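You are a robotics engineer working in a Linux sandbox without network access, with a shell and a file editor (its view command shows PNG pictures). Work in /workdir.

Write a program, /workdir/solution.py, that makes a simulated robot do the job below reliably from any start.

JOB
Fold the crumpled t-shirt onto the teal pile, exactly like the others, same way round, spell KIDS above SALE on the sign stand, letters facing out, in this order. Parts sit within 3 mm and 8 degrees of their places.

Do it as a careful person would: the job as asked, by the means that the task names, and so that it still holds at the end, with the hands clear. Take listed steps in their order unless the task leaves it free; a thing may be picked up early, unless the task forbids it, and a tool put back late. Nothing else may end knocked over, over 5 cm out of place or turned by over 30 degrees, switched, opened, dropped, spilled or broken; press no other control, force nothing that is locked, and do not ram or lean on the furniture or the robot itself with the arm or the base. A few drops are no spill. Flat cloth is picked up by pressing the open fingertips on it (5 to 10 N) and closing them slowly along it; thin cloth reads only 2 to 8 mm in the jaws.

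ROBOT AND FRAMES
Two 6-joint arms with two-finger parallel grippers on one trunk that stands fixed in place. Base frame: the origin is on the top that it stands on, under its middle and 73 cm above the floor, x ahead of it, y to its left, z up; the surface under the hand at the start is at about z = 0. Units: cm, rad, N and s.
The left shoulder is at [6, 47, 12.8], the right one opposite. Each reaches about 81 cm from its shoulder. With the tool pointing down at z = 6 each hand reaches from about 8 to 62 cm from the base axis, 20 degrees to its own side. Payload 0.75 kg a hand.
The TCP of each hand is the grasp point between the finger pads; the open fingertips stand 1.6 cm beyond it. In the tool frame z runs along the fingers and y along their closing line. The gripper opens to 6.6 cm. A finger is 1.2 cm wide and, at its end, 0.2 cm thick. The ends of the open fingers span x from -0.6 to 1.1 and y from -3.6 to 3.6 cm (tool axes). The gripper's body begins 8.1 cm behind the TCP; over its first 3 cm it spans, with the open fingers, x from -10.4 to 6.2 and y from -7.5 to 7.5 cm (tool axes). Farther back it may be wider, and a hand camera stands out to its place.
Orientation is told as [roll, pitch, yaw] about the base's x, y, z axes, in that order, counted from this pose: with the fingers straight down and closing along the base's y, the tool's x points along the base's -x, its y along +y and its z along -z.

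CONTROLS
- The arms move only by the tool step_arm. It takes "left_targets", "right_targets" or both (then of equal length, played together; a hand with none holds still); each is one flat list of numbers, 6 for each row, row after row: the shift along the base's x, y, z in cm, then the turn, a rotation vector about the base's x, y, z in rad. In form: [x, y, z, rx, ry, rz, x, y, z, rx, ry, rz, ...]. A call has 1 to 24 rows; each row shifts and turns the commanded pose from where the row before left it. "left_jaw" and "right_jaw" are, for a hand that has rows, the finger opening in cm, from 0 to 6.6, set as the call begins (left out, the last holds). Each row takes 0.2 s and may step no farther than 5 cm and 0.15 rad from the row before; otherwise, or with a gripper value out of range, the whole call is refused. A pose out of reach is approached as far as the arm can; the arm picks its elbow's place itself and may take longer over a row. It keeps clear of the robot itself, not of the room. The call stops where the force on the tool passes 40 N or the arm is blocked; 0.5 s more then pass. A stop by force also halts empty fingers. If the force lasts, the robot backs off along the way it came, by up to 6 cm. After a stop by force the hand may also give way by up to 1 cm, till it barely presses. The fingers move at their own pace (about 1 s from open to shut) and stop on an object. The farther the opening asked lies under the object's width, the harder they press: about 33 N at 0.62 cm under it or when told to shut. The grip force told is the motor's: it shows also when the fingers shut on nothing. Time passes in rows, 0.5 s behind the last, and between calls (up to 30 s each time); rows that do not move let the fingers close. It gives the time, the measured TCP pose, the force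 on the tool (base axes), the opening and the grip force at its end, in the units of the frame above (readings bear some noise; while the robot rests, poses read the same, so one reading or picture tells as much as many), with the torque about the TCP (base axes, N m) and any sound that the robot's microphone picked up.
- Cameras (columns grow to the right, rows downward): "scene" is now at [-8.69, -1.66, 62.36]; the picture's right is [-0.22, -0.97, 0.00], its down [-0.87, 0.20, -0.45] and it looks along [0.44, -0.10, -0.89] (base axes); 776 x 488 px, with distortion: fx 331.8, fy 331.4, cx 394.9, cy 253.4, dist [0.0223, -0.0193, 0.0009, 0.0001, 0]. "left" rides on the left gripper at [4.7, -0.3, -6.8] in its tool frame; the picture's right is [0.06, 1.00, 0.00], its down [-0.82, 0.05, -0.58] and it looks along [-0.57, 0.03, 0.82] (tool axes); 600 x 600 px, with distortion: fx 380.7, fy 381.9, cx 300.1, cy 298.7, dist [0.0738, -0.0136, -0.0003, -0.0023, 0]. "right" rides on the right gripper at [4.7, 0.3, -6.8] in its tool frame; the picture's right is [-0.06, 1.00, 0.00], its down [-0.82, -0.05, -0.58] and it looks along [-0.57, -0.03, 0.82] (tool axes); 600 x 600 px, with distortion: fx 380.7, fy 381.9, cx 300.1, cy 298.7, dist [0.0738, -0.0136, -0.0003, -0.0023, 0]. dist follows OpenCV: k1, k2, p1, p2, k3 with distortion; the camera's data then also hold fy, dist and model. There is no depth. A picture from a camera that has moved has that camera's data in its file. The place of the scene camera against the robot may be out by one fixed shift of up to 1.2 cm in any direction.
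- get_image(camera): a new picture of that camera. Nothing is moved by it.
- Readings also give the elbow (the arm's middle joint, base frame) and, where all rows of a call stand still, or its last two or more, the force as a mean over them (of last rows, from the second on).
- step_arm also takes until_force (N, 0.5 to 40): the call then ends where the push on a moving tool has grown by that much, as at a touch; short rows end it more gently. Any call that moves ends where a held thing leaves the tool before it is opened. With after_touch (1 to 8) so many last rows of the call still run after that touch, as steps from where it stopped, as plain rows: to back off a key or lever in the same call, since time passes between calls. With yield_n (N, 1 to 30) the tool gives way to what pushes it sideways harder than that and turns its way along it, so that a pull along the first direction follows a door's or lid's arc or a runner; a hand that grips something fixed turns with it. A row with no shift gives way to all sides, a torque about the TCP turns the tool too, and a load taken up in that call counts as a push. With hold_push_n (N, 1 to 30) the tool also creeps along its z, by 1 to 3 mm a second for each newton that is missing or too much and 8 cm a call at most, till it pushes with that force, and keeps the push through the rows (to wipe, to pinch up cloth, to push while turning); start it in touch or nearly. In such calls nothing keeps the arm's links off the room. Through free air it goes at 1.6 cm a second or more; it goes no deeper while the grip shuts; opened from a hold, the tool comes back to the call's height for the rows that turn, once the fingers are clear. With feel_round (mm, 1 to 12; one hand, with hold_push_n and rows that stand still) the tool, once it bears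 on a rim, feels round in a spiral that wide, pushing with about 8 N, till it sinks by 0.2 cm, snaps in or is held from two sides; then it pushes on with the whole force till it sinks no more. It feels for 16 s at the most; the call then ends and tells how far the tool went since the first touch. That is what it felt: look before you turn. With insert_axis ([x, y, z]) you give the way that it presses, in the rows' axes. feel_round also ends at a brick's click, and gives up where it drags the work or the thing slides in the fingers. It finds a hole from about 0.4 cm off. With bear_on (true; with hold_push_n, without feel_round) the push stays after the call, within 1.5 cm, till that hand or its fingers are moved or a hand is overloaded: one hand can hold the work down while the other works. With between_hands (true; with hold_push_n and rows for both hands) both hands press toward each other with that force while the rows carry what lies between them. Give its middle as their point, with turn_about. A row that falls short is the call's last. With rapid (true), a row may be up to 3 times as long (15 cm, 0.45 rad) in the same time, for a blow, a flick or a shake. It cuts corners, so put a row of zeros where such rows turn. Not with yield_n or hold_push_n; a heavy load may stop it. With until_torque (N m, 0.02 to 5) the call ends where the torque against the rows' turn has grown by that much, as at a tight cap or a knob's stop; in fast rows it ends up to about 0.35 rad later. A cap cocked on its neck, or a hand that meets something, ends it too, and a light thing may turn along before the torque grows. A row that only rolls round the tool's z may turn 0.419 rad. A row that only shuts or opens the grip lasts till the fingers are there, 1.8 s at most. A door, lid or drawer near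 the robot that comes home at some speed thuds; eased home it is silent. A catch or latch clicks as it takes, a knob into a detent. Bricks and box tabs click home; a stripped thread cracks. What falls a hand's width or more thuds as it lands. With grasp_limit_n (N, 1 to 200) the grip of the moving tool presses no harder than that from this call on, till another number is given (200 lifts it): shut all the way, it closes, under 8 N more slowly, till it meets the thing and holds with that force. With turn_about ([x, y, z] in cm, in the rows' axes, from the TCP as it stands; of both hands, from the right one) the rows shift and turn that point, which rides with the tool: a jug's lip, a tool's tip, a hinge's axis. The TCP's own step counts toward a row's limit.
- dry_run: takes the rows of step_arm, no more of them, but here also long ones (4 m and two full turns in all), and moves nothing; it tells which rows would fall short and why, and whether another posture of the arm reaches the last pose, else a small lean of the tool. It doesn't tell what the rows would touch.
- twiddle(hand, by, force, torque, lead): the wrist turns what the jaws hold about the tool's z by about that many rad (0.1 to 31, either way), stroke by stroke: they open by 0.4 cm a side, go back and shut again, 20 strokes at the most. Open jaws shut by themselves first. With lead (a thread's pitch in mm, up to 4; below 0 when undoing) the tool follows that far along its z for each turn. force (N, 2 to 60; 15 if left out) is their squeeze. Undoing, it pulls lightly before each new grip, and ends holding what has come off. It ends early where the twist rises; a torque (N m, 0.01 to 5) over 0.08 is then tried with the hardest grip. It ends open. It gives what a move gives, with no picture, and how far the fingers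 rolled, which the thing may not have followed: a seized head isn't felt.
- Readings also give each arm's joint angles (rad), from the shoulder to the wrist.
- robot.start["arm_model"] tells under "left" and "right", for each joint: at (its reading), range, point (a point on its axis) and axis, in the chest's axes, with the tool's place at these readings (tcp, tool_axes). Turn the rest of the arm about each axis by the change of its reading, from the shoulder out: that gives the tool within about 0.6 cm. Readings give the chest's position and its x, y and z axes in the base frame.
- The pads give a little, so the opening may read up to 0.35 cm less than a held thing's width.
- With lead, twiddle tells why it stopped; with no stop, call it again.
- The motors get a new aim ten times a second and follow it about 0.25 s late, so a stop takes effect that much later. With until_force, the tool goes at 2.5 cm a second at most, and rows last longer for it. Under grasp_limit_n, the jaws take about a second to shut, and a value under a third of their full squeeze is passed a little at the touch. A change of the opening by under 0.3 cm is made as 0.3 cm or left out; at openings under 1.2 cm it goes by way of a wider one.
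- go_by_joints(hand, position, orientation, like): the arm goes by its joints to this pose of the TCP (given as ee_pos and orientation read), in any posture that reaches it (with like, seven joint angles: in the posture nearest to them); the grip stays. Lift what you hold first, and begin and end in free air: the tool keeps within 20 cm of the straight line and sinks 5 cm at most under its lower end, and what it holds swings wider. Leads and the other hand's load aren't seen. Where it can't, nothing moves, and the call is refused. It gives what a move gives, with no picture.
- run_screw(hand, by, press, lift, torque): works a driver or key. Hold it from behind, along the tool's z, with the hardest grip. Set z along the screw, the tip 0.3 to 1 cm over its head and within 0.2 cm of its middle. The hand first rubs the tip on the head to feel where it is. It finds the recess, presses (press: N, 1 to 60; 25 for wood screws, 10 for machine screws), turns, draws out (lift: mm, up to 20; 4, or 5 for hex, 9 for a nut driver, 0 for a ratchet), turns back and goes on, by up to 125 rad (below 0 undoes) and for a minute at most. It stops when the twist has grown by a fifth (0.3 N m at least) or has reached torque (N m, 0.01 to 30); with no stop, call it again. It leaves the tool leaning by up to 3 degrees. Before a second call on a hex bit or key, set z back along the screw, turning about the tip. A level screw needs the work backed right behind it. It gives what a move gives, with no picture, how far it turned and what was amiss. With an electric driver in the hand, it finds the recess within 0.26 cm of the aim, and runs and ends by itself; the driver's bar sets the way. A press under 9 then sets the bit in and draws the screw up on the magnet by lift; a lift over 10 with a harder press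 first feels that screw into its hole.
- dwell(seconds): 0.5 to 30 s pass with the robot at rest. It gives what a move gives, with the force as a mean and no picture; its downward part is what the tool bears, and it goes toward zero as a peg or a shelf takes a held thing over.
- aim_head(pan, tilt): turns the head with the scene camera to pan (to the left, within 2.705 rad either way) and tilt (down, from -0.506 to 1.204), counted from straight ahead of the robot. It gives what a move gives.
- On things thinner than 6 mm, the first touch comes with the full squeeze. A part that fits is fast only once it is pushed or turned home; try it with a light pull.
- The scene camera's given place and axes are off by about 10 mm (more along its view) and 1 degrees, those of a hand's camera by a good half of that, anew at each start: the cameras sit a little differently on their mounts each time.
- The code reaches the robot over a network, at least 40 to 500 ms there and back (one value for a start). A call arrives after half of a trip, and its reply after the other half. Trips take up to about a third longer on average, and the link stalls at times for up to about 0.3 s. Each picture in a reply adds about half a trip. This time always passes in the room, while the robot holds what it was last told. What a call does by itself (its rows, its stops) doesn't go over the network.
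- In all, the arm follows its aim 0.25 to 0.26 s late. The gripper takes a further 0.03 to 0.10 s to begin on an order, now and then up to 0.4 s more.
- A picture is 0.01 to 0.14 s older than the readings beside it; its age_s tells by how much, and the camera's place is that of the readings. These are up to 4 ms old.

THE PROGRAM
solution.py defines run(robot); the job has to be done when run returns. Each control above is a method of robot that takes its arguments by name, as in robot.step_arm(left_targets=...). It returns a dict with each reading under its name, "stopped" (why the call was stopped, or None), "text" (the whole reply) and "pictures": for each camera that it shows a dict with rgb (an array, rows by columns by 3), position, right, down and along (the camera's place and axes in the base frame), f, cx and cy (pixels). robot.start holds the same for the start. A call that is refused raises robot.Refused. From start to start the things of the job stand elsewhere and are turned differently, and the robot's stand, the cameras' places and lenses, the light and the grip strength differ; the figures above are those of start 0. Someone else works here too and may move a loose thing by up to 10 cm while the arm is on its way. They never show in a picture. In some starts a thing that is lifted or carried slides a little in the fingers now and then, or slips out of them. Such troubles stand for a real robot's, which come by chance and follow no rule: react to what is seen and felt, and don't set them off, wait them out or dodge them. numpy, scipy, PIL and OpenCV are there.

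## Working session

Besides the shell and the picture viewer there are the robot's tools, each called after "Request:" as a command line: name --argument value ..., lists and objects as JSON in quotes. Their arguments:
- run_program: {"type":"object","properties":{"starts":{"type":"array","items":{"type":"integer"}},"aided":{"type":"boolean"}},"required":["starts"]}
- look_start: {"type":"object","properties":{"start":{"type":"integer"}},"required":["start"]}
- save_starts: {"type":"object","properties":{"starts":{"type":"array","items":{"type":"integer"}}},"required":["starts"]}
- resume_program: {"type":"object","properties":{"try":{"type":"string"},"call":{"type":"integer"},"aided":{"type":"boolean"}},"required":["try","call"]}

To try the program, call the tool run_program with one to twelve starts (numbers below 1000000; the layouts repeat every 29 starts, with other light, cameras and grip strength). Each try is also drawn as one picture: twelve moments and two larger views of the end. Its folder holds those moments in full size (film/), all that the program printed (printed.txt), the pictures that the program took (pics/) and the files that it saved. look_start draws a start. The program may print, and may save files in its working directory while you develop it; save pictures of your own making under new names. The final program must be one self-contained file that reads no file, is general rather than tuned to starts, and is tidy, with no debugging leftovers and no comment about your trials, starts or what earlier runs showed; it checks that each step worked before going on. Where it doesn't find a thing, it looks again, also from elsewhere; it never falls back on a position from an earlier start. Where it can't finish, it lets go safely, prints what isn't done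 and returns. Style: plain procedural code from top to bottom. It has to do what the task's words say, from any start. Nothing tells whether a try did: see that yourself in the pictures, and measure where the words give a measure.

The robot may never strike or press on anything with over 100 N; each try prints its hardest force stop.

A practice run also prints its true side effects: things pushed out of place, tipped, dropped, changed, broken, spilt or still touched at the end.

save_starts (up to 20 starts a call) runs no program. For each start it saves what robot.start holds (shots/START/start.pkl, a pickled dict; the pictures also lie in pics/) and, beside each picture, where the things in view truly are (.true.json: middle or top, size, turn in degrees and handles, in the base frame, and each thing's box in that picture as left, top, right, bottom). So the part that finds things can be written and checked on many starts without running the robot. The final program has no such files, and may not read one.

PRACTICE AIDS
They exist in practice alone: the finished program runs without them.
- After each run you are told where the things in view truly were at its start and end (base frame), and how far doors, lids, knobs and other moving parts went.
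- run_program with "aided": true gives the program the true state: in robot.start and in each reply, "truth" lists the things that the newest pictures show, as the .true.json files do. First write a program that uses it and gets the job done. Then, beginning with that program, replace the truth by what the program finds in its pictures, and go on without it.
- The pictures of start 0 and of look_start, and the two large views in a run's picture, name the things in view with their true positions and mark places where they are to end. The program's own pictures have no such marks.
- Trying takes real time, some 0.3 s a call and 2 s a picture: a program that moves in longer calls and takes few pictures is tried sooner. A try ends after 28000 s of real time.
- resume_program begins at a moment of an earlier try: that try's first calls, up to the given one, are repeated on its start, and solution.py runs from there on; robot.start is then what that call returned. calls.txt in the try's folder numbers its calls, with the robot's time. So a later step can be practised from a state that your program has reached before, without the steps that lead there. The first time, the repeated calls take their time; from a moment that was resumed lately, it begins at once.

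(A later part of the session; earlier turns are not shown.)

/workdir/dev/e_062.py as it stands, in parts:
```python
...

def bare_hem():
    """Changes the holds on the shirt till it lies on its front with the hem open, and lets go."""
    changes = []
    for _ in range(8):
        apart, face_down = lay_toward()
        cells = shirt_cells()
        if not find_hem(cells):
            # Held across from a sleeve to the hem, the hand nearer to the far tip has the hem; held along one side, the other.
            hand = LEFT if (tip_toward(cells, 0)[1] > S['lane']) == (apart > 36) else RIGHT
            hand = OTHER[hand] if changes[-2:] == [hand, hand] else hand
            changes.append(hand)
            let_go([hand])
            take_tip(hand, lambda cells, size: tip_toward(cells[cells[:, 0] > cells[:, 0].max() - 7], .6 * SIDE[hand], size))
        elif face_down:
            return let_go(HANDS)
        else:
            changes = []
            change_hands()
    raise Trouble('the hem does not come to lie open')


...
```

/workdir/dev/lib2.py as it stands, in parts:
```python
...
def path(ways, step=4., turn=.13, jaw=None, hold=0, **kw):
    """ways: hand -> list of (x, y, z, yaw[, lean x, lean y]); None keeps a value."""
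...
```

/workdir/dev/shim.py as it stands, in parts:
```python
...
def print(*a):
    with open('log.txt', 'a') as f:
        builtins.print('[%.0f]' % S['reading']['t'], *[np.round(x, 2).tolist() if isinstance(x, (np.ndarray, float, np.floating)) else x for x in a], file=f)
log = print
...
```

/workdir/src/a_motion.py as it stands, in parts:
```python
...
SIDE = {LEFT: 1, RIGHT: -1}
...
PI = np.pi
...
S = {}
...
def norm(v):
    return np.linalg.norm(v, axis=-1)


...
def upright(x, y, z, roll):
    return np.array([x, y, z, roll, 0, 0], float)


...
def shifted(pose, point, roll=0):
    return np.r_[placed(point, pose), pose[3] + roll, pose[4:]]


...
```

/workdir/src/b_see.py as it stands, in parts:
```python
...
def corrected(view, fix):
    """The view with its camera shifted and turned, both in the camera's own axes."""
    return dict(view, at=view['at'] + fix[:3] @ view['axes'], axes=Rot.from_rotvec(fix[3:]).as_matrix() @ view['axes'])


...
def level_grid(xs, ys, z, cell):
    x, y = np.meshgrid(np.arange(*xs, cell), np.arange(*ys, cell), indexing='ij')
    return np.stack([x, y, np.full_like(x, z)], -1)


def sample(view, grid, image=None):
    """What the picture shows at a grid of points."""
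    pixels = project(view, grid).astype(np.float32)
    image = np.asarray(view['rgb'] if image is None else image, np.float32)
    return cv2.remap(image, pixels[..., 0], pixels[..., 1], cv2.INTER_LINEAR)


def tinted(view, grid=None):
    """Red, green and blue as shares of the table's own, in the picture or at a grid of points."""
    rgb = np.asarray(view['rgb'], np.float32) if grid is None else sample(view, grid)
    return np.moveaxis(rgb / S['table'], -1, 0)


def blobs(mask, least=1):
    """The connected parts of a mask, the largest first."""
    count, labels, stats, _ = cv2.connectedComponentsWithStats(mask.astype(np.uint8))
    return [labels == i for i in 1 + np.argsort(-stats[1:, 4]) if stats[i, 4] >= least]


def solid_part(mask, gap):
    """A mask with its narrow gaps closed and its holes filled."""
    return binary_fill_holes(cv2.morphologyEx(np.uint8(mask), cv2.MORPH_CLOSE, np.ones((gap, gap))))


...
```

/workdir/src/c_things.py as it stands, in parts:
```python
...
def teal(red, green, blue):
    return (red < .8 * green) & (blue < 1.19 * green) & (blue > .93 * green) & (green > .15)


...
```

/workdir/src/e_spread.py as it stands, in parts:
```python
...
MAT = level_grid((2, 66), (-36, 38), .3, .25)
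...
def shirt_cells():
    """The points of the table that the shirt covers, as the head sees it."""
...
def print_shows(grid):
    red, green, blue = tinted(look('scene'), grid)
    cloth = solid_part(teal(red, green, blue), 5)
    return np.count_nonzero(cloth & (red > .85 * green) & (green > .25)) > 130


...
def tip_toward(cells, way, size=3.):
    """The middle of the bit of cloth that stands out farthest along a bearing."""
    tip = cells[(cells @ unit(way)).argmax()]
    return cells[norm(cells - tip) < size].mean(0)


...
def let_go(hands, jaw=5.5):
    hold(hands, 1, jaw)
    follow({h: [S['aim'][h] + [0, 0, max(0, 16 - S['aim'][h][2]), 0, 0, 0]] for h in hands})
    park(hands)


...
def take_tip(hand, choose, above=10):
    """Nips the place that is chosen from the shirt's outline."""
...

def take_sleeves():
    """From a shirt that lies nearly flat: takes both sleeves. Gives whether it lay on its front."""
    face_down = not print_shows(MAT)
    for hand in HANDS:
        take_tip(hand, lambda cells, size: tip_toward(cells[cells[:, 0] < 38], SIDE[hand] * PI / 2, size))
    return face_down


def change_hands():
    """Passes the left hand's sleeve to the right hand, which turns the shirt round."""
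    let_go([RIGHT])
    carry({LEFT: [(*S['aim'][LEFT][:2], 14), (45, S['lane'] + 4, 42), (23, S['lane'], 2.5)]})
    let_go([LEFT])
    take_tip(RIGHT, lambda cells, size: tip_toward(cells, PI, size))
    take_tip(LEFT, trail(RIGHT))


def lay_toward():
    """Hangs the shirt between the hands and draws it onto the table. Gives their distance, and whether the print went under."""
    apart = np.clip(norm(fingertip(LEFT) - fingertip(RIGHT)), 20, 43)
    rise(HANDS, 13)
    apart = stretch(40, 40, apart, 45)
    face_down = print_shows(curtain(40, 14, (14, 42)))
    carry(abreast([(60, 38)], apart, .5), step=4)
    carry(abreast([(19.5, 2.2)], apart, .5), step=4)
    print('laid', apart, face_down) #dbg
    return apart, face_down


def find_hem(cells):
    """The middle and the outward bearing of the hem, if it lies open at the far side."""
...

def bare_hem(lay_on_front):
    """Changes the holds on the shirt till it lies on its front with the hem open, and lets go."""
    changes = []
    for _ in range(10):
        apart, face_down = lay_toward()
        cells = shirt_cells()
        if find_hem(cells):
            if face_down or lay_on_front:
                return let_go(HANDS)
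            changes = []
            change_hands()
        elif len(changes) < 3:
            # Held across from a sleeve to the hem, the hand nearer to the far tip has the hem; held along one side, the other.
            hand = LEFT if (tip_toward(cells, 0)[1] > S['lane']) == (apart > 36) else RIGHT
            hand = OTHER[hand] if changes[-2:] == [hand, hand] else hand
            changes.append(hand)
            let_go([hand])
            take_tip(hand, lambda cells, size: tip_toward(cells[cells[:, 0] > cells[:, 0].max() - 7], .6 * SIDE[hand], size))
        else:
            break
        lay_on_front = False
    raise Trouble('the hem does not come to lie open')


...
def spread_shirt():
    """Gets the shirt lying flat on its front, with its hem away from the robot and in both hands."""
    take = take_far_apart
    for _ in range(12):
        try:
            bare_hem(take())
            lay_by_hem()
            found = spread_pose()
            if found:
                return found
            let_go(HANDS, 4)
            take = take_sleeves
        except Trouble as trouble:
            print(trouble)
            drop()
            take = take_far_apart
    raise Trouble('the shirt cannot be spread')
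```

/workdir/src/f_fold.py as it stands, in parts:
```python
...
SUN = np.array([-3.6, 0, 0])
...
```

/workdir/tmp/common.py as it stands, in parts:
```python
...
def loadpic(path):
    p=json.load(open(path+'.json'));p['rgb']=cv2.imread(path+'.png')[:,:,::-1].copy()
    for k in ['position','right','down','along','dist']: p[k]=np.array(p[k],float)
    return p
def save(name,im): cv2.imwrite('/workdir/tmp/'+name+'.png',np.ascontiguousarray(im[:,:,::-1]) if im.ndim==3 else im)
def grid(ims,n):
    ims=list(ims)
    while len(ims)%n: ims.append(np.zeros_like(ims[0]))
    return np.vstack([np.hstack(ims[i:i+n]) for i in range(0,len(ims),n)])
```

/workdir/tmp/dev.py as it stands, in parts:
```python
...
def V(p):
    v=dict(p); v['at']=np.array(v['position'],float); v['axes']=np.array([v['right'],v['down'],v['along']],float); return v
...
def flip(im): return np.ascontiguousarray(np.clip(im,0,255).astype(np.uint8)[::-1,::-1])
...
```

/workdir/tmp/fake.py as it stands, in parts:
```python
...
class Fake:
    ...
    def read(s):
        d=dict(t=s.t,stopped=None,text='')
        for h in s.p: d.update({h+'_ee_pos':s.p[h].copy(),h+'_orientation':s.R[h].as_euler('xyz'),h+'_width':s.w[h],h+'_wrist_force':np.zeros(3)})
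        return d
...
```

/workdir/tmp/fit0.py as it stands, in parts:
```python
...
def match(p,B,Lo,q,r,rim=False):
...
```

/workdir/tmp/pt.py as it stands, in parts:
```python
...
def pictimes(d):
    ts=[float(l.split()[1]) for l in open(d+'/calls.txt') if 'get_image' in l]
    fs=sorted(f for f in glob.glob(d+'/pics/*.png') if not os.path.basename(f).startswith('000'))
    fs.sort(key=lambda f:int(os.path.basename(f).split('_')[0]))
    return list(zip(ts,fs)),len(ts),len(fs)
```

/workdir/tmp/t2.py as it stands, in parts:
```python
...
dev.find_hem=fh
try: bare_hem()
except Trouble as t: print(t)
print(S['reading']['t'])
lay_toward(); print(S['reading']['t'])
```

```bash
cd /workdir; cat src/c_things.py src/d_stand.py; cat build.sh; cat dev/shim.py; cat dev/u.py; cat tmp/n4.py; cat tmp/dev.py
```

```text
# ---------------------------------------------------------------- finding rigid things

# A solid is a list of boxes, each given by its spans in x, y and z. The stand and the blocks
# face their own +y, and the pile has its collars toward its own +x.
PITCH = 3.2
TIERS = ((-2.8, 4.6), (2.8, .8))
STAND_OUTLINE = [((-6.8, 6.8), (-4.5, 4.5), (0, .8))] + [((-6.8, 6.8), (y - 1.8, y + 1.8), (0, z + .7)) for y, z in TIERS]
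STAND = (STAND_OUTLINE[:1] + [((-6.8, 6.8), (-4.5, -1.1), (.8, 4.6))]
         + [((-6.8, 6.8), (y + dy - .25, y + dy + .25), (z, z + .7)) for y, z in TIERS for dy in (-1.55, 1.55)]
         + [((x - .3, x + .3), (y - 1.3, y + 1.3), (z, z + .44)) for y, z in TIERS for x in np.arange(-2, 3) * PITCH])
POCKETS = [np.array([x * PITCH, y, z]) for y, z in TIERS for x in (1.5, .5, -.5, -1.5)]
BLOCK = [((-1.2, 1.2), (-1.1, 1.1), (0, 3))]
PILE = [((-11.2, 9.9), (-9.2, 9.2), (0, 4))]
PILE_TOP = 4.2


def fit_outline(view, mask, solid, guess):
    """The pose on the table at which a solid's outline covers a mask best, and how well it does."""
    corner = np.array([columns.min(), rows.min()]) - 30
    patch = np.pad(mask, 30)[rows.min():rows.max() + 61, columns.min():columns.max() + 61]
    shapes = np.array([corners(box) for box in solid])

    def misfit(place):
        drawn = np.zeros(patch.shape, np.uint8)
        for pixels in project(view, placed(shapes, upright(*place[:2], 0, place[2]))):
            cv2.fillConvexPoly(drawn, cv2.convexHull(((pixels - corner) * 16).astype(np.int32)), 255, cv2.LINE_AA, 4)
        drawn = drawn / 255
        return 1 - drawn[patch].sum() / (patch.sum() + drawn[~patch].sum())

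    simplex = np.array(guess) + np.r_[np.zeros((1, 3)), np.diag([1.2, 1.2, .2])]
    best = minimize(misfit, guess, method='Nelder-Mead', options=dict(initial_simplex=simplex, xatol=.02, fatol=.001))
    return upright(*best.x[:2], 0, wrap(best.x[2])), 1 - best.fun


def visible_edges(solid, eye):
    """Points along those edges of a solid that an eye sees, and the edges' directions."""
    low, high = np.moveaxis(np.array(solid, float), -1, 0)
    points, ways = [], []
    for box in solid:
        for a, b in itertools.combinations(corners(box), 2):
            if np.count_nonzero(a - b) == 1:
                count = max(1, int(norm(b - a) / .25))
                points += list(np.linspace(a, b, 2 * count + 1)[1::2])
                ways += count * [(b - a) / norm(b - a)]
    points, ways = np.array(points)[:, None], np.array(ways)[:, None]
    beside = [points + .02 * (i * np.roll(ways, 1, 2) + j * np.roll(ways, 2, 2)) for i in (-1, 1) for j in (-1, 1)]
    sharp = sum(((p > low) & (p < high)).all(2).any(1) for p in beside) % 2 == 1
    enter, leave = np.sort([(bound - points) / (eye - points + 1e-9) for bound in (low + .01, high - .01)], 0)
    keep = sharp & ~(leave.min(2) > np.maximum(enter.max(2), 0)).any(1)
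    return points[keep, 0], ways[keep, 0]


def edge_picture(view, hidden=()):
    """Brightness and tint, left blank where other things stand in front."""
    red, green, blue = np.moveaxis(np.log(view['rgb'].astype(np.float32) + 15), -1, 0)
    picture = np.dstack([cv2.GaussianBlur(green, (0, 0), .9), cv2.GaussianBlur(2 * red - green - blue, (0, 0), 1.3)])
    picture[cover(view, hidden, 5)] = np.nan
    return picture


def fit_edges(view, picture, solid, guess, doubt):
    """The pose near a guess at which a solid's edges lie best on a picture's, and how well they do."""
    points, ways = visible_edges(solid, local(view['at'], guess))
    offsets, each = np.arange(-70., 71), np.arange(len(points))
    change, seeds = np.zeros(6), np.random.default_rng(0).normal(size=(600, 6)) * [1.3, 1.3, 1, 1, 1, 1]
    for blurs in ((4, 4, 3, 3, 2, 2, 1.5), (2, 1.5, 1.5, 1, 1, 1)):
        pose = guess + change * doubt
        pixels = project(view, placed(points, pose))
        along = project(view, placed(points + .1 * ways, pose)) - pixels
        normals = along[:, ::-1] * [1, -1] / norm(along)[:, None]
        slopes = np.transpose([((project(view, placed(points, pose + d / 10)) - pixels) * normals).sum(1) * 10 for d in np.diag(doubt)])
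        lines = (pixels[:, None] + offsets[:, None] * normals[:, None]).astype(np.float32)
        shades = cv2.remap(picture, lines[..., 0], lines[..., 1], cv2.INTER_LINEAR, borderValue=(np.nan,) * 2)
        steps = norm(np.gradient(shades, axis=1))
        crest = (steps > np.roll(steps, 1, 1)) & (steps >= np.roll(steps, -1, 1))
        edges = np.where(crest, steps ** 2 / (steps ** 2 + .03 ** 2), np.where(np.isnan(steps), .08, 0))
        for blur in blurs:
            weights, sums = (gaussian_filter1d(e, blur, axis=1) * blur * 2.5 for e in (edges * crest, edges * crest * offsets))
            spots = np.clip(np.rint(seeds @ slopes.T) + 70, 0, 140).astype(int)
            firmness = weights[each, spots] @ (slopes[:, :, None] * slopes[:, None]).reshape(-1, 36)
            pulls = sums[each, spots] @ slopes - 4 * blur ** 2 * change
            seeds = np.linalg.solve(firmness.reshape(-1, 6, 6) + 4 * blur ** 2 * np.eye(6), pulls[..., None])[..., 0]
        scores = (gaussian_filter1d(edges, 1.5, axis=1) * 3.76)[each, spots].sum(1) - ((seeds + change) ** 2).sum(1)
        change = change + seeds[scores.argmax()]
        seeds = np.random.default_rng(0).normal(size=(200, 6)) * .25
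    seen = ~np.isnan(steps[:, 70])
    return guess + change * doubt, (scores.max() - .3 * (~seen).sum()) / max(seen.sum(), 40)


def table_blobs(view, mask, areas):
    """The parts of a mask that lie over the table and have a fitting size, each with its middle."""
    grid = level_grid((-6, 58), (-30, 66), 2.5, .5)
    for blob in blobs(cv2.medianBlur(mask.astype(np.uint8), 5), 400):
        blob = solid_part(blob, 9)
        cells = grid[sample(view, grid, blob) > .5]
        if areas[0] < len(cells) / 4 < areas[1]:
            yield blob, cells.mean(0)[:2]


def teal(red, green, blue):
    return (red < .8 * green) & (blue < 1.19 * green) & (blue > .93 * green) & (green > .15)


def set_blocks():
    """The blocks that have been set in the stand, as boxes of its own frame."""
    return [BLOCK[0] + pocket[:, None] for pocket in POCKETS[:S['set']]]


def see_stand(view):
    red, green, _ = (cv2.blur(shade, (3, 3)) for shade in tinted(view))
    table = cv2.morphologyEx(np.minimum(green, 1.3), cv2.MORPH_CLOSE, np.ones((111, 111)))
    plain, shiny = (green < .58) & (red > 1.1 * green), (green < .64 * table) & (red > green + .025)
    letters = (cv2.morphologyEx(red - green, cv2.MORPH_TOPHAT, np.ones((15, 15))) > .1) & (S['set'] > 0)
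    letters = cv2.dilate(np.uint8(letters), np.ones((5, 5))) > 0
    fits = [fit_outline(view, blob, STAND_OUTLINE + set_blocks(), (*middle, turn))
            for mask in (plain, shiny) for blob, middle in table_blobs(view, mask | letters, (90, 260))
            for turn in np.arange(8) * PI / 4]
    pose, match = max(fits, key=lambda fit: fit[1], default=(None, 0))
    S['match'] = match #dbg
    return pose if match > .78 else None


def stand_from_above(hand, guess):
    """The stand's pose as a hand's camera sees it, with all of it in view."""
    view = look(hand)
    picture = edge_picture(view, finger_shapes(hand))
    fits = [fit_edges(view, picture, STAND + set_blocks(), shifted(guess, [x, y, 0]), np.array([.7, .7, .5, .06, .05, .05]))
            for x in (-2.4, 0, 2.4) for y in (-2.4, 0, 2.4)]
    best = max(fits, key=lambda fit: fit[1])[0]
    # The pockets repeat, so the edges also fit one pocket along; there the outline takes in bright table.
    poses = [shifted(best, [x, 0, 0]) for x in (0, -PITCH, PITCH)]
    masks = [[cover(view, [placed(corners(box), pose) for box in solid]) for solid in (STAND_OUTLINE, set_blocks())] for pose in poses]
    shades = [picture[stand & ~blocks, 0] for stand, blocks in masks]
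    best = poses[np.argmax([np.nansum(np.nanmedian(shades[0]) + .35 - shade) for shade in shades])]
    return fit_edges(view, picture, STAND + set_blocks(), best, np.array([.4, .4, .5, .03, .04, .04]))


def see_pile(view, least_y=30, height=4):
    fits = [fit_outline(view, blob, [(*PILE[0][:2], (0, height))], (*middle, 0))
            for blob, middle in table_blobs(view, teal(*tinted(view)), (380, 850)) if middle[1] > least_y]
    pose, match = max(fits, key=lambda fit: fit[1], default=(None, 0))
    return pose if match > .75 else None


def see_tray(view):
    """The tray's outline on the table."""
    grid = level_grid((8, 58), (-62, 0), 1, .5)
    red, green, blue = tinted(view, grid)
    trays = blobs(cv2.medianBlur(np.uint8((blue > 1.2 * green) & (red < .9 * green) & (green > .15)), 3), 300)
    return cv2.boxPoints(cv2.minAreaRect(grid[trays[0], :2].astype(np.float32))) if trays else None


def find(see, name):
    """Looks for a thing with the head, if need be with the hands away and the head turned."""
    for pan in (0, 0, .25, -.25):
        if pan:
            S['robot'].aim_head(pan=pan, tilt=.95)
        thing = see(look('scene'))
        if pan:
            S['robot'].aim_head(pan=0, tilt=.95)
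        if thing is not None:
            return thing
        park()
    raise Trouble('cannot find ' + name)


# ---------------------------------------------------------------- moving the stand

STAND_GRIP = np.array([0, -2.8, 4.3])
STAND_ASIDE = upright(9.2, 26.5, 0, PI / 2)


def over_stand(hand, stand, roll):
    """Brings a hand's camera high over the stand. Gives the stand's pose as it sees it."""
    rise([hand], 18)
    move(hand, shifted(upright(*stand[:3], roll), [-2.5, 0, 18]), jaw=5.6)
    stand, match = stand_from_above(hand, stand)
    print('stand', stand, match) #dbg
    if match < .55:
        raise Trouble('the hand does not see the stand')
    return stand


def grip_stand(stand, goal):
    """Takes the stand by its upper tier. Gives the hand's roll against the stand."""
    turns = [(half, *(wrap(p[3] + half - azimuth(LEFT, p)) for p in (stand, goal))) for half in (0, PI)]
    half, twist, _ = min(turns, key=lambda turn: max(abs(turn[1]), abs(turn[2])))
    roll = azimuth(LEFT, stand) + twist
    stand = over_stand(LEFT, stand, roll)
    for attempt in range(5):
        hover = shifted(stand, STAND_GRIP + [0, 0, 4])
        hover[3] = roll + wrap(stand[3] + half - roll)
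        if attempt and norm(hover[:2] - measured(LEFT)[:2]) < .25:
            break
        move(LEFT, hover, step=3)
        settle([LEFT], .15)
        view = look(LEFT)
        stand, match = fit_edges(view, edge_picture(view, finger_shapes(LEFT)), STAND + set_blocks(), stand, np.array([.7, .7, .4, .03, .02, .02]))
        if match < .55:
            raise Trouble('the stand is not where it was')
    if not move(LEFT, S['aim'][LEFT] - [0, 0, 4, 0, 0, 0], step=1, until_force=20):
        raise Trouble('the fingers do not go down beside the stand')
    hold([LEFT], 1, 0)
    print('grip', stand, match, width(LEFT)) #dbg
    if abs(width(LEFT) - 3.5) > .4:
        raise Trouble('the stand is not in the grip')
    return half


def carry_stand(goal, by, lift=0):
    """Brings the stand to a goal, turning it at a place where there is room. Without a lift it slides on the table."""
    for _ in range(5):
        stand = find(see_stand, 'the stand')
        if norm((stand - goal)[:2]) < 3.2 and abs(wrap(stand[3] - goal[3])) < .25:
            return stand
        try:
            half = grip_stand(stand, goal)
            start = S['aim'][LEFT] + lift * UP
            end = np.r_[placed(STAND_GRIP, goal)[:2], start[2:]]
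            end[3] = azimuth(LEFT, end) + wrap(goal[3] + half - azimuth(LEFT, end))
            move(LEFT, start, np.r_[by, start[2:]], np.r_[by, end[2:]], end, step=2.5, **({} if lift else {'hold_push_n': 3}))
            if lift and width(LEFT) > 2:
                settle([LEFT])
                move(LEFT, S['aim'][LEFT] - lift * UP, step=1.2)
                hold([LEFT], 10, hold_push_n=4)
        except Trouble as trouble:
            print(trouble)
        hold([LEFT], 1, 5.6)
        rise([LEFT], 15, step=3)
        park([LEFT])
    raise Trouble('the stand cannot be moved')
#!/bin/sh
# usage: build.sh [dev scripts]
cd /workdir
if [ -n "$1" ]; then cat src/[a-y]_*.py dev/shim.py > solution.py; for f in "$@"; do cat dev/$f.py >> solution.py; done; else cat src/*.py | grep -v '#dbg' > solution.py; fi
python -m py_compile solution.py


import builtins, pickle, time
class Late(Exception): pass
def print(*a):
    with open('log.txt', 'a') as f:
        builtins.print('[%.0f]' % S['reading']['t'], *[np.round(x, 2).tolist() if isinstance(x, (np.ndarray, float, np.floating)) else x for x in a], file=f)
log = print
_send = send
def send(rows, jaw=None, **options):
    if S['reading']['t'] > S.get('until', 1e9):
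        raise Late
    r = _send(rows, jaw, **options)
    extra = [l.split('can: ')[-1][:70] for l in r['text'].split('\n') if 'out of reach' in l or 'sound' in l]
    if r['stopped'] and 'force' in r['stopped']:
        builtins.print(r['text'], file=open('stops.txt', 'a'))
    if r['stopped'] or extra:
        log('STOP', (r['stopped'] or '').replace('the force on the tool passed its limit', 'F').split('(the readings')[0], extra, *[measured(h) for h in rows])
    return r
def show(tag, *hs):
    r = S['reading']
    for h in hs:
        log(tag, h, measured(h), 'w', r[h + '_width'], 'F', r[h + '_wrist_force'], 'aim', S['aim'][h][:3])
def truth(*names):
    T = S['robot'].get_image(camera='scene').get('truth') or []
    for t in T:
        if t['name'] in names:
            log('TRUE', t['name'][:6], {k: v for k, v in t.items() if k not in ('name', 'size', 'box', 'foot_top_z')})
    return T
def init(robot):
    S.update(robot=robot, reading=robot.start, aim={}, fix={}, set=0)
    S['aim'].update({h: measured(h) for h in HANDS})
def dump(name='S.pkl'):
    pickle.dump({k: v for k, v in S.items() if k not in ('robot', 'reading', 'aim')}, open(name, 'wb'))
UNTIL = 600, 0
from dev import *
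from pt import pictimes
from common import loadpic
d='/workdir/runs/067_start110'; S.update(pickle.load(open(d+'/S.pkl','rb')))
P,a,b=pictimes(d); P=[p for p in P if 'scene' in p[1] and 455<p[0]<463]
v=corrected(V(loadpic(P[0][1][:-4])),S['fix']['scene'])
g=level_grid((13,35),(-9,13),4.2,.1); r,gr,b=tinted(v,g); cloth=teal(r,gr,b)
print(S['table'],np.median(gr[cloth]))
for x in range(20,200,10): print(x,np.round([r[x,110],gr[x,110],b[x,110]],2), sample(v,g)[x,110].round())
import sys,glob,json,pickle
from common import save,grid,loadpic
for f in sorted(glob.glob('/workdir/src/[a-y]_*.py')): exec(open(f).read())
S.update(aim={},fix={},set=0)
def V(p):
    v=dict(p); v['at']=np.array(v['position'],float); v['axes']=np.array([v['right'],v['down'],v['along']],float); return v
def data(s,run='026'): return pickle.load(open(f'/workdir/runs/{run}_start{s}/data.pkl','rb'))
def flip(im): return np.ascontiguousarray(np.clip(im,0,255).astype(np.uint8)[::-1,::-1])
STARTS=[0,1,2,3,4,6,10,14,20,22,24,28]
np.set_printoptions(precision=2,suppress=True,linewidth=200)
def overlay(v,solid,pose,hidden=(),g=.6,k=1):
    im=cv2.resize((255*(v['rgb']/255.)**g).astype(np.uint8),None,fx=k,fy=k,interpolation=cv2.INTER_CUBIC)
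    P,_=visible_edges(solid,local(v['at'],pose))
    for u in project(v,placed(P,pose)): cv2.circle(im,tuple(int(t) for t in (u+.5)*k),1,(0,255,0),-1)
    for h in hidden: cv2.polylines(im,[cv2.convexHull((project(v,h)*k).astype(np.int32))],True,(255,255,0))
    return im
def rpic(run,s,n):
    d=f'/workdir/runs/{run}_start{s}'
    S.update(pickle.load(open(d+'/S.pkl','rb')))
    f=glob.glob(d+f'/pics/{n:03d}_*.png')[0]
    return corrected(V(loadpic(f[:-4])),S['fix'][f[:-4].split('_')[-1]])
```

```bash
cd /workdir/tmp; cat pt.py; grep -h -E "bundle|pile \[|shown" ../runs/067_start110/log.txt ../runs/067_start101/log.txt | cut -c1-200; ls ../runs | tail -30 | tr '\n' ' '
```

```text
import glob,os
def pictimes(d):
    ts=[float(l.split()[1]) for l in open(d+'/calls.txt') if 'get_image' in l]
    fs=sorted(f for f in glob.glob(d+'/pics/*.png') if not os.path.basename(f).startswith('000'))
    fs.sort(key=lambda f:int(os.path.basename(f).split('_')[0]))
    return list(zip(ts,fs)),len(ts),len(fs)
[24] pile [31.97, 51.09, 0.0, 0.06, 0.0, 0.0] lane 2.5 stand [32.48, 29.74, 0.0, 2.89, 0.0, 0.0]
[419] bundle [51.5, 1.75, 0.0, 0.0] [22.42, 19.27] 0.99 0.76 [2.02, 0.31] 0.03
[439] pile [26.1, 5.17, 0.0, -0.11] goal [26.29, 1.71, 0.0, 0.0]
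[21] pile [33.22, 51.34, 0.0, -0.04, 0.0, 0.0] lane 2.5 stand [34.01, 31.7, 0.0, 1.54, 0.0, 0.0]
[339] bundle [51.64, 1.64, 0.0, 0.0] [22.14, 19.53] 1.0 0.74 [2.14, -0.08] -0.05
[356] pile [24.21, 2.25, 0.0, -0.07] goal [26.56, 1.59, 0.0, 0.0]
[373] shown [2.12, 1.06] -0.04
[374] shown [1.37, -0.11] -0.03
[383] shown [0.49, -0.15] 0.05
[400] pile [32.3, 22.69, 0.0, -0.28] home [33.22, 51.34, 0.0, -0.04]
[418] pile [32.88, 52.06, 0.0, -0.09] home [33.22, 51.34, 0.0, -0.04]
[418] shown [-0.4, 0.95] 0.03
060_start55 061_start60 062_start11 062_start12 062_start13 062_start15 062_start16 062_start17 062_start18 062_start34 062_start7 062_start78 062_start8 062_start9 063_start7 064_start7 065_start7 066_start7 067_start100 067_start101 067_start102 067_start103 067_start104 067_start105 067_start106 067_start107 067_start108 067_start109 067_start110 067_start111 
```

```bash
cd /workdir/runs; for s in 100 101 102 103 104 105 106 107 108 109 110 111; do echo "== $s"; grep -E "laid |hem \[|pose \[|the |strip" 067_start$s/log.txt | sed -E 's/hem \[[^]]*\]/hem/; s/pose.*/POSE/; s/strip.*/STRIP/' | cut -c1-60 | tr '\n' ';' | cut -c1-700; echo; done
```

```text
== 100
[127] laid 42.51 True;[127] hem 0.03 0.87;[156] laid 43.14 False;[156] hem -0.03 0.98;[215] laid 42.17 False;[215] hem -0.24 0.84;[244] laid 40.81 True;[244] hem -0.07 0.98;[249] hem -0.07 0.99;[271] POSE;[333] STRIP;[368] the fold is not neat;[443] laid 29.13 True;[443] hem -0.07 0.69;[469] laid 20.09 False;[469] hem 0.63 0.67;[499] laid 20.01 False;[499] hem 0.03 0.69;[525] laid 24.57 False;[525] hem 0.63 0.71;[525] the hem does not come to lie open;[594] laid 33.27 False;[594] hem -0.63 0.79;

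== 101
[115] laid 42.37 True;[115] hem 0.24 0.85;[139] laid 42.57 False;[139] hem 0.03 0.99;[196] laid 36.42 False;[196] hem -0.45 0.88;[220] laid 36.48 True;[220] hem -0.24 0.99;[226] hem -0.24 0.99;[250] POSE;[305] STRIP;[376] laid left [17.75, 10.02, 7.79, -0.0, -0.02, -0.74] w 0;[376] laid right [17.97, -8.25, 7.9, -0.03, 0.01, 0.74] w 0.;

== 102
[109] laid 35.8 False;[109] hem 0.03 0.81;[136] laid 35.41 True;[136] hem -0.35 0.66;[160] laid 21.76 True;[160] hem 0.24 0.93;[198] laid 34.64 False;[198] hem -0.31 0.76;[198] the hem does not come to lie open;[263] laid 33.96 True;[263] hem 0.38 0.84;[286] laid 29.87 False;[286] hem 0.14 0.72;[308] laid 28.71 False;[308] hem -0.03 0.88;[331] laid 36.58 True;[331] hem 0.07 0.78;[331] the hem does not come to lie open;[396] laid 32.86 True;[396] hem -0.17 0.78;[419] laid 40.76 False;[419] hem 0.56 0.86;[445] laid 32.34 False;[445] hem 0.1 0.99;[502] laid 35.32 False;[502] hem -0.63 0.78;[525] laid 27.18 False;[525] hem 0.38 0.86;[548] laid 40.26 True;[548] hem 0.63 0.88;[570] laid 33.29 True

== 103
[112] laid 34.02 False;[112] hem 0.17 0.99;[171] laid 33.51 False;[171] hem -0.38 0.95;[232] laid 38.29 False;[232] hem 0.14 1.0;[292] laid 34.86 False;[292] hem -0.14 1.0;[369] laid 31.18 False;[369] hem -0.56 0.85;[394] laid 38.64 True;[394] hem 0.56 0.76;[418] laid 41.74 False;[418] hem -0.42 0.85;[443] laid 39.19 True;[443] hem 0.03 1.01;[449] hem 0.03 1.01;[473] POSE;[525] STRIP;

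== 104
[106] laid 42.48 True;[106] hem 0.1 0.86;[134] laid 44.37 False;[134] hem -0.03 1.0;[186] laid 45.0 False;[186] hem -0.17 0.84;[212] laid 43.65 True;[212] hem 0.03 0.99;[217] hem 0.03 1.0;[240] POSE;[312] STRIP;[379] laid left [18.4, 14.23, 8.29, -0.28, -0.2, -0.72] w 0.;[379] laid right [14.3, -1.45, 8.35, -0.29, -0.04, 0.77] w 0;[391] STOP  ['row 17 (row 17: joint 6 at its end (1 is at th;[392] STOP  ['row 1 (row 1: joint 6 at its end (1 is at the ;[393] STOP  ['row 1 (row 1: joint 6 at its end (1 is at the ;[393] STOP  ['row 1 (row 1: joint 6 at its end (1 is at the ;[394] STOP  ['row 1 (row 1: joint 6 at its end (1 is at the ;[395] STOP  ['row 1 (row 1: joint 6 at its end (1 is at the ;[

== 105
[137] laid 38.72 False;[137] hem 0.52 0.85;[170] laid 32.98 False;[170] hem -0.07 1.0;[235] laid 30.59 False;[235] hem 0.31 0.86;[265] laid 30.67 True;[265] hem 0.24 0.69;[298] laid 32.99 False;[298] hem -0.63 0.79;[330] laid 36.07 False;[330] hem 0.17 1.0;[395] laid 37.34 False;[395] hem -0.42 0.85;[425] laid 38.59 True;[425] hem -0.14 1.0;[431] hem -0.14 1.0;[459] POSE;[525] STRIP;

== 106
[124] laid 42.43 True;[124] hem 0.17 0.84;[150] laid 45.0 False;[150] hem 0.03 0.98;[205] laid 36.16 False;[205] hem -0.07 1.0;[265] laid 35.84 False;[265] hem -0.31 0.85;[290] laid 37.41 False;[290] hem -0.63 0.66;[313] laid 43.57 True;[313] hem -0.1 0.83;[337] laid 43.93 False;[337] hem -0.03 0.99;[395] laid 45.0 False;[395] hem -0.24 0.84;[420] laid 43.0 True;[420] hem -0.07 0.98;[425] hem -0.07 0.99;[445] POSE;[497] STRIP;[567] laid left [18.71, 8.87, 8.25, -0.16, -0.12, -0.74] w 0;[567] laid right [16.22, -7.63, 7.59, -0.18, 0.11, 0.7] w 0.;[584] STOP  ['row 1 (row 1: joint 6 at its end (1 is at the ;[585] STOP  ['row 1 (row 1: joint 6 at its end (1 is at the ;[586] STOP  ['row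 1 (row 1

== 107
[104] laid 37.32 False;[104] hem -0.03 0.84;[126] laid 43.49 True;[126] hem -0.03 1.0;[131] hem -0.03 1.0;[150] POSE;[198] STRIP;[263] laid left [17.34, 8.46, 7.74, -0.13, -0.12, -0.73] w 0;[263] laid right [15.18, -7.51, 8.3, -0.16, 0.06, 0.73] w 0.;[275] STOP  ['row 17 (row 17: joint 6 at its end (1 is at th;[276] STOP  ['row 2 (row 2: joint 6 at its end (1 is at the ;[277] STOP  ['row 1 (row 1: joint 6 at its end (1 is at the ;[278] STOP  ['row 1 (row 1: joint 6 at its end (1 is at the ;[279] STOP  ['row 1 (row 1: joint 6 at its end (1 is at the ;[279] STOP  ['row 1 (row 1: joint 6 at its end (1 is at the ;[280] STOP  ['row 1 (row 1: joint 6 at its end (1 is at the ;[281] STOP  ['row 2 (r

== 108
[151] laid 39.2 False;[151] hem -0.45 0.66;[174] laid 43.35 True;[174] hem 0.14 0.84;[198] laid 37.47 False;[198] hem 0.21 0.96;[253] laid 37.97 False;[253] hem -0.63 0.88;[277] laid 34.95 True;[277] hem -0.63 0.72;[292] STOP  ['row 2 (row 2: joint 2 at its end (1 is at the ;[310] STOP  ['row 5 (row 5: joint 2 at its end (1 is at the ;[320] laid 35.95 False;[320] hem 0.1 1.01;[397] laid 29.13 False;[397] hem -0.07 1.01;[452] laid 36.05 False;[452] hem 0.07 1.01;[512] laid 39.77 False;[512] hem -0.49 0.84;[536] laid 38.62 True;[536] hem -0.17 1.0;[541] hem -0.17 1.0;[560] POSE;

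== 109
[127] laid 38.59 True;[127] hem 0.24 0.86;[155] laid 40.23 False;[155] hem 0.14 0.99;[230] laid 35.33 False;[230] hem -0.45 0.91;[262] laid 36.94 True;[262] hem -0.63 0.67;[293] laid 43.49 False;[293] hem -0.1 0.84;[319] laid 42.62 True;[319] hem -0.1 0.99;[325] hem -0.1 0.99;[350] POSE;[413] STRIP;[413] the sides are not folded straight;[505] laid 34.93 False;[505] hem 0.21 0.84;[536] laid 34.92 True;[536] hem -0.24 0.8;[564] laid 31.91 False;[564] hem 0.24 0.77;[591] laid 25.27 False;[591] hem -0.31 0.96;

== 110
[149] laid 43.98 True;[149] hem 0.35 0.85;[177] laid 37.79 False;[177] hem 0.17 0.98;[240] laid 36.7 False;[240] hem -0.45 0.91;[272] laid 39.6 True;[272] hem -0.03 1.0;[278] hem -0.03 1.0;[300] POSE;[382] STRIP;[471] Stopped: cannot find the pile. Not done: fold the shir;

== 111
[119] laid 34.13 False;[119] hem -0.1 0.86;[142] laid 35.78 True;[142] hem -0.45 0.8;[166] laid 37.87 False;[166] hem -0.63 0.78;[191] laid 27.38 True;[191] hem -0.1 0.9;[191] the hem does not come to lie open;[263] laid 36.27 False;[263] hem 0.1 0.86;[288] laid 41.72 True;[288] hem 0.07 0.99;[293] hem 0.07 0.99;[314] POSE;[366] STRIP;[437] laid left [19.97, 2.4, 7.96, 0.16, 0.12, -0.74] w 0.58;[437] laid right [22.45, -13.3, 7.75, 0.15, -0.14, 0.73] w 0;
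```

```bash
cd /workdir/tmp; cat > n5.py <<'E'
from dev import *
from pt import pictimes
import re,os
ims=[]
for d in sorted(glob.glob('/workdir/runs/067_start*')):
    S.update(pickle.load(open(d+'/S.pkl','rb')))
    P,a,b=pictimes(d); P=[p for p in P if 'scene' in p[1]]
    L=open(d+'/log.txt').read().split('\n')
    for i,l in enumerate(L):
        m=re.match(r'\[(\d+)\] laid ([\d.]+) (True|False)',l)
        if m and 'hem' in L[i+1] and float(L[i+1].split()[-1])>.945:
            t=int(m[1]); p=min(P,key=lambda p:abs(p[0]-t-.3))
            v=corrected(V(loadpic(p[1][:-4])),S['fix']['scene'])
            red,green,blue=tinted(v,MAT); cloth=solid_part(teal(red,green,blue),5)
            n=np.count_nonzero(cloth&(red>.85*green)&(green>.25))
            im=flip(sample(v,MAT))
            cv2.putText(im,f'{d[-3:]} {t} {m[3][0]} {n}',(3,15),0,.55,(255,255,0),2); ims.append(cv2.resize(im,None,fx=.7,fy=.7,interpolation=cv2.INTER_AREA))
save(grid(ims,7),'m.png') if False else None
from PIL import Image
while len(ims)%7: ims.append(0*ims[0])
Image.fromarray(np.vstack([np.hstack(ims[i:i+7]) for i in range(0,len(ims),7)])).save('m.png')
E
python n5.py
```

```text
(no output)
```

View /workdir/tmp/m.png

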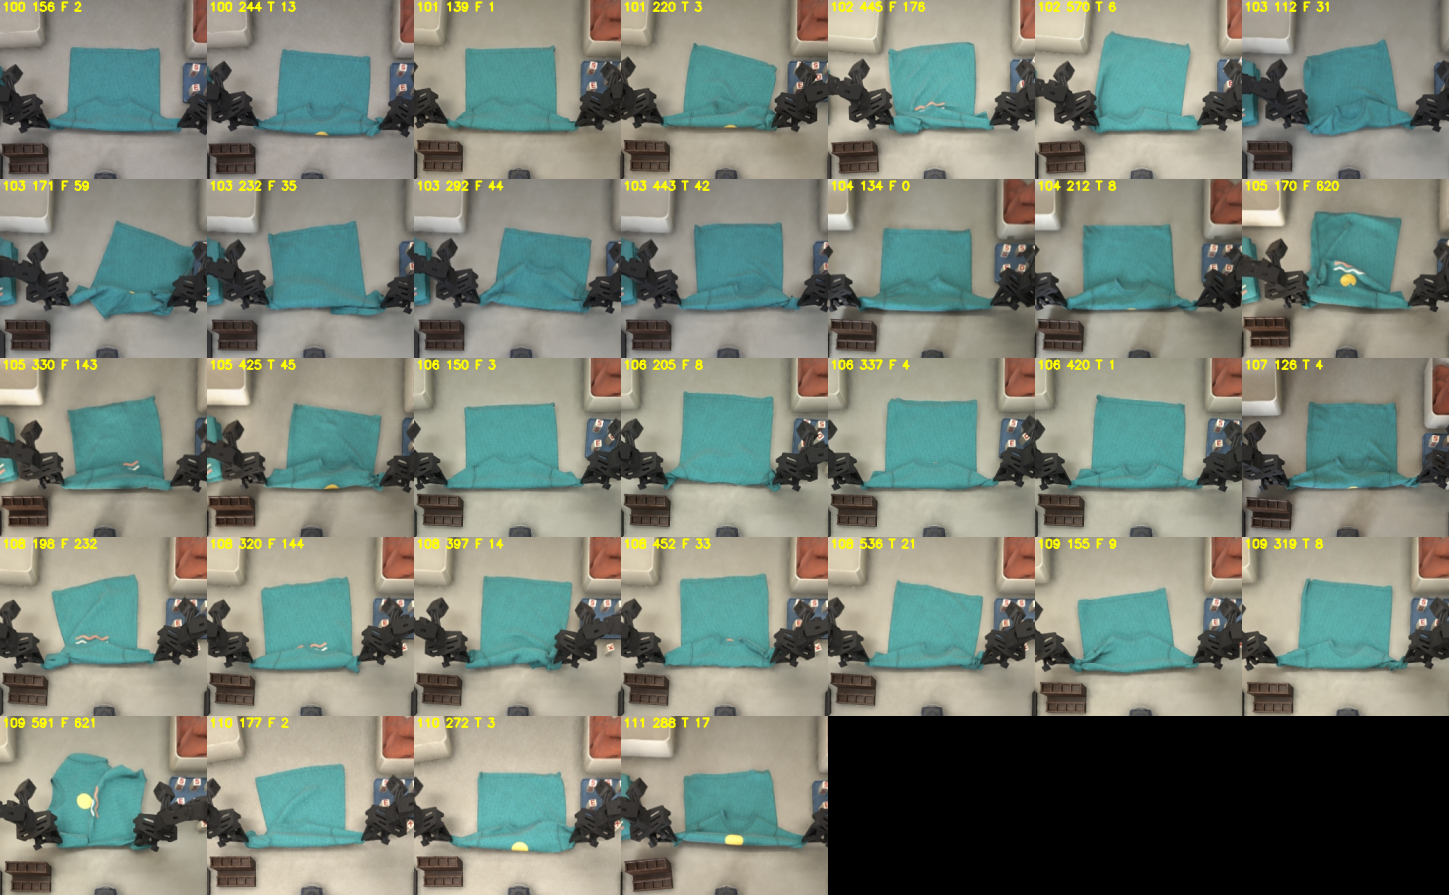

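```bash
cd /workdir; cp src/e_spread.py dev/e_067.py; cp src/f_fold.py dev/f_067.py
python - <<'E'
p='src/e_spread.py'; s=open(p).read()
old=s[s.index('def take_sleeves():'):s.index('def change_hands():')]
s=s.replace(old,'')
s=s.replace('''def lay_toward():''','''def take_sleeves():
    """From a shirt that lies nearly flat: takes both sleeves, or turns it round if it lies on its back."""
    on_back = print_shows(MAT)
    for hand in HANDS:
        take_tip(hand, lambda cells, size: tip_toward(cells[cells[:, 0] < 38], SIDE[hand] * PI / 2, size))
        if on_back:
            return change_hands()


def lay_toward():''')
s=s.replace('''def bare_hem(lay_on_front):
    """Changes the holds on the shirt till it lies on its front with the hem open, and lets go."""
    changes = []
    for _ in range(10):
        apart, face_down = lay_toward()
        cells = shirt_cells()
        if find_hem(cells):
            if face_down or lay_on_front:
                return let_go(HANDS)
            changes = []
            change_hands()
''','''def bare_hem():
    """Changes the holds on the shirt till its hem lies open and nothing shows it to lie on its back, and lets go."""
    changes, was_face_down = [], False
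    for _ in range(10):
        apart, face_down = lay_toward()
        cells = shirt_cells()
        if find_hem(cells):
            # The collar's flap may hide the print, but a change of hold from the hem to a sleeve turns the shirt over.
            if face_down or not (was_face_down or print_shows(MAT)):
                return let_go(HANDS)
            changes = []
            change_hands()
''')
s=s.replace("        lay_on_front = False\n","        was_face_down = face_down\n")
s=s.replace("            bare_hem(take())\n","            take()\n            bare_hem()\n")
open(p,'w').write(s)
E
cat > tmp/n6.py <<'E'
from dev import *
from pt import pictimes
import re,os
old=see_print
def new(view, near, z):
    grid = level_grid(near[0] + np.array([-13, 9]), near[1] + np.array([-11, 11]), z, .1)
    red, green, blue = tinted(view, grid)
    cloth = teal(red, green, blue)
    if cloth.mean() < .2:
        return None
    bright = solid_part(cloth, 15) & (green > 1.12 * np.median(green[cloth])) & (red > .75 * green)
    disc = cv2.getStructuringElement(cv2.MORPH_ELLIPSE, (27, 27))
    for sun in blobs(cv2.morphologyEx(np.uint8(bright), cv2.MORPH_OPEN, disc), 1200):
        middle = grid[sun].mean(0)
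        reach = norm(grid - middle)
        for wave in blobs(bright & (blue > .88 * green) & (red < 1.12 * green) & (reach > 3.2) & (reach < 8.5), 400):
            S['dbg']=(sun,wave,bright)
            return shifted(upright(*middle[:2], 0, -np.polyfit(grid[wave, 1], grid[wave, 0], 1)[0]), -SUN)
ims=[]
for d in sorted(glob.glob('/workdir/runs/067_start*')+glob.glob('/workdir/runs/062_start*')):
    if not os.path.exists(d+'/S.pkl'): continue
    S.update(pickle.load(open(d+'/S.pkl','rb')))
    P,a,b=pictimes(d); P=[p for p in P if 'scene' in p[1]]
    L=open(d+'/log.txt').read().split('\n')
    pile=None; out=[]
    for l in L:
        m=re.match(r'\[(\d+)\] (bundle|pile) \[([^]]*)\]',l); m2=re.match(r'\[(\d+)\] shown',l)
        if m and int(m[1])>60:
            near=np.array(eval('['+m[3]+']')); z=2 if m[2]=='bundle' else 4.2 if 'goal' in l else 6; t=int(m[1])
            if m[2]=='pile': pile=near
        elif m2 and pile is not None: near,z,t=pile,6,int(m2[1])
        else: continue
        p=min(P,key=lambda p:abs(p[0]-t-.2))
        v=corrected(V(loadpic(p[1][:-4])),S['fix']['scene'])
        a,b=old(v,near,z),new(v,near,z)
        out.append(f'{t}:'+('both-none' if a is None and b is None else 'OLDNONE %s'%b[[0,1,3]] if a is None else 'NEWNONE' if b is None else '%.2f,%.2f,%.2f'%tuple((b-a)[[0,1,3]])))
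        if a is None or b is None or abs(b-a)[3]>.03 or norm((b-a)[:2])>.35:
            g=level_grid(near[0] + np.array([-13, 9]), near[1] + np.array([-11, 11]), z, .1); im=sample(v,g)
            if b is not None:
                for k,c in ((0,(255,0,0)),(1,(0,0,255))):
                    mk=S['dbg'][k]; im[mk&~(cv2.erode(np.uint8(mk),np.ones((3,3)))>0)]=c
            im=flip(im)[:220,:220].copy(); cv2.putText(im,f'{d[-12:]} {t}',(3,15),0,.5,(255,255,0),1); ims.append(im)
    print(d[-12:],*out)
from PIL import Image
while len(ims)%7: ims.append(0*ims[0])
Image.fromarray(np.vstack([np.hstack(ims[i:i+7]) for i in range(0,len(ims),7)])).save('m.png')
E
cd tmp; python n6.py
```

```text
/062_start11 444:0.01,0.02,-0.01
/062_start12
/062_start13
/062_start15
/062_start16 252:-0.18,-0.35,-0.00
/062_start17
/062_start18 490:0.01,-0.00,-0.01 529:0.03,0.01,0.00 546:0.03,0.02,-0.00 548:0.04,0.04,-0.00 557:0.02,0.01,-0.00 586:0.02,-0.02,-0.01 616:0.00,-0.01,-0.00
/062_start34
s/062_start7 332:0.01,-0.12,-0.02 368:0.02,0.02,0.00 384:0.03,-0.00,0.00 386:0.01,-0.02,0.00 394:0.04,-0.09,-0.00 420:0.02,-0.05,-0.00 447:-0.13,-0.96,-0.29
/062_start78
s/062_start8
s/062_start9 598:NEWNONE
067_start100 368:-0.07,0.02,-0.01
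067_start101 339:-0.02,-0.02,-0.01 356:0.02,0.01,-0.00 373:0.05,-0.02,0.00 374:0.06,-0.02,0.00 383:0.04,-0.02,-0.00 400:0.02,-0.04,-0.00 418:0.04,-0.04,-0.00 418:0.04,-0.04,-0.00
067_start102
067_start103 560:-0.04,-0.07,-0.01 578:0.01,0.01,-0.00 596:0.02,0.02,0.00
067_start104 344:-0.03,-0.02,-0.01 361:0.04,0.02,-0.00 377:0.01,0.01,-0.00 378:0.05,0.02,0.00 386:0.03,-0.02,-0.00 410:0.00,-0.01,-0.00 431:0.03,-0.00,-0.00 446:-0.00,0.02,-0.00 461:-0.01,-0.03,-0.00 477:-0.03,-0.10,-0.02 492:0.01,-0.01,0.00 538:0.05,-0.00,-0.00 553:0.02,0.02,-0.00
067_start105 564:-0.03,-0.08,-0.01 585:0.07,0.08,-0.00
067_start106 530:0.08,0.01,-0.01 547:0.04,0.01,0.00 564:-0.00,-0.01,-0.00 565:-0.02,0.03,-0.00 574:-0.01,0.05,-0.00
067_start107 230:0.13,-0.03,0.00 245:0.03,-0.00,0.00 261:0.02,-0.01,-0.01 262:0.08,-0.05,-0.00 270:0.10,-0.07,0.00 291:0.08,-0.08,-0.00 307:0.09,-0.10,-0.00 322:0.09,-0.02,0.00 322:0.09,-0.02,0.00
067_start108
067_start109
067_start110 419:-0.08,0.05,-0.01 439:OLDNONE [25.26  5.09 -0.07]
067_start111 400:-0.10,0.06,-0.00 418:0.04,0.02,-0.00 434:-0.02,-0.01,-0.00 436:-0.03,-0.02,-0.00 445:-0.02,0.06,0.00 462:-0.01,0.05,0.00 480:-0.01,-0.02,-0.00 480:-0.01,-0.02,-0.00
```

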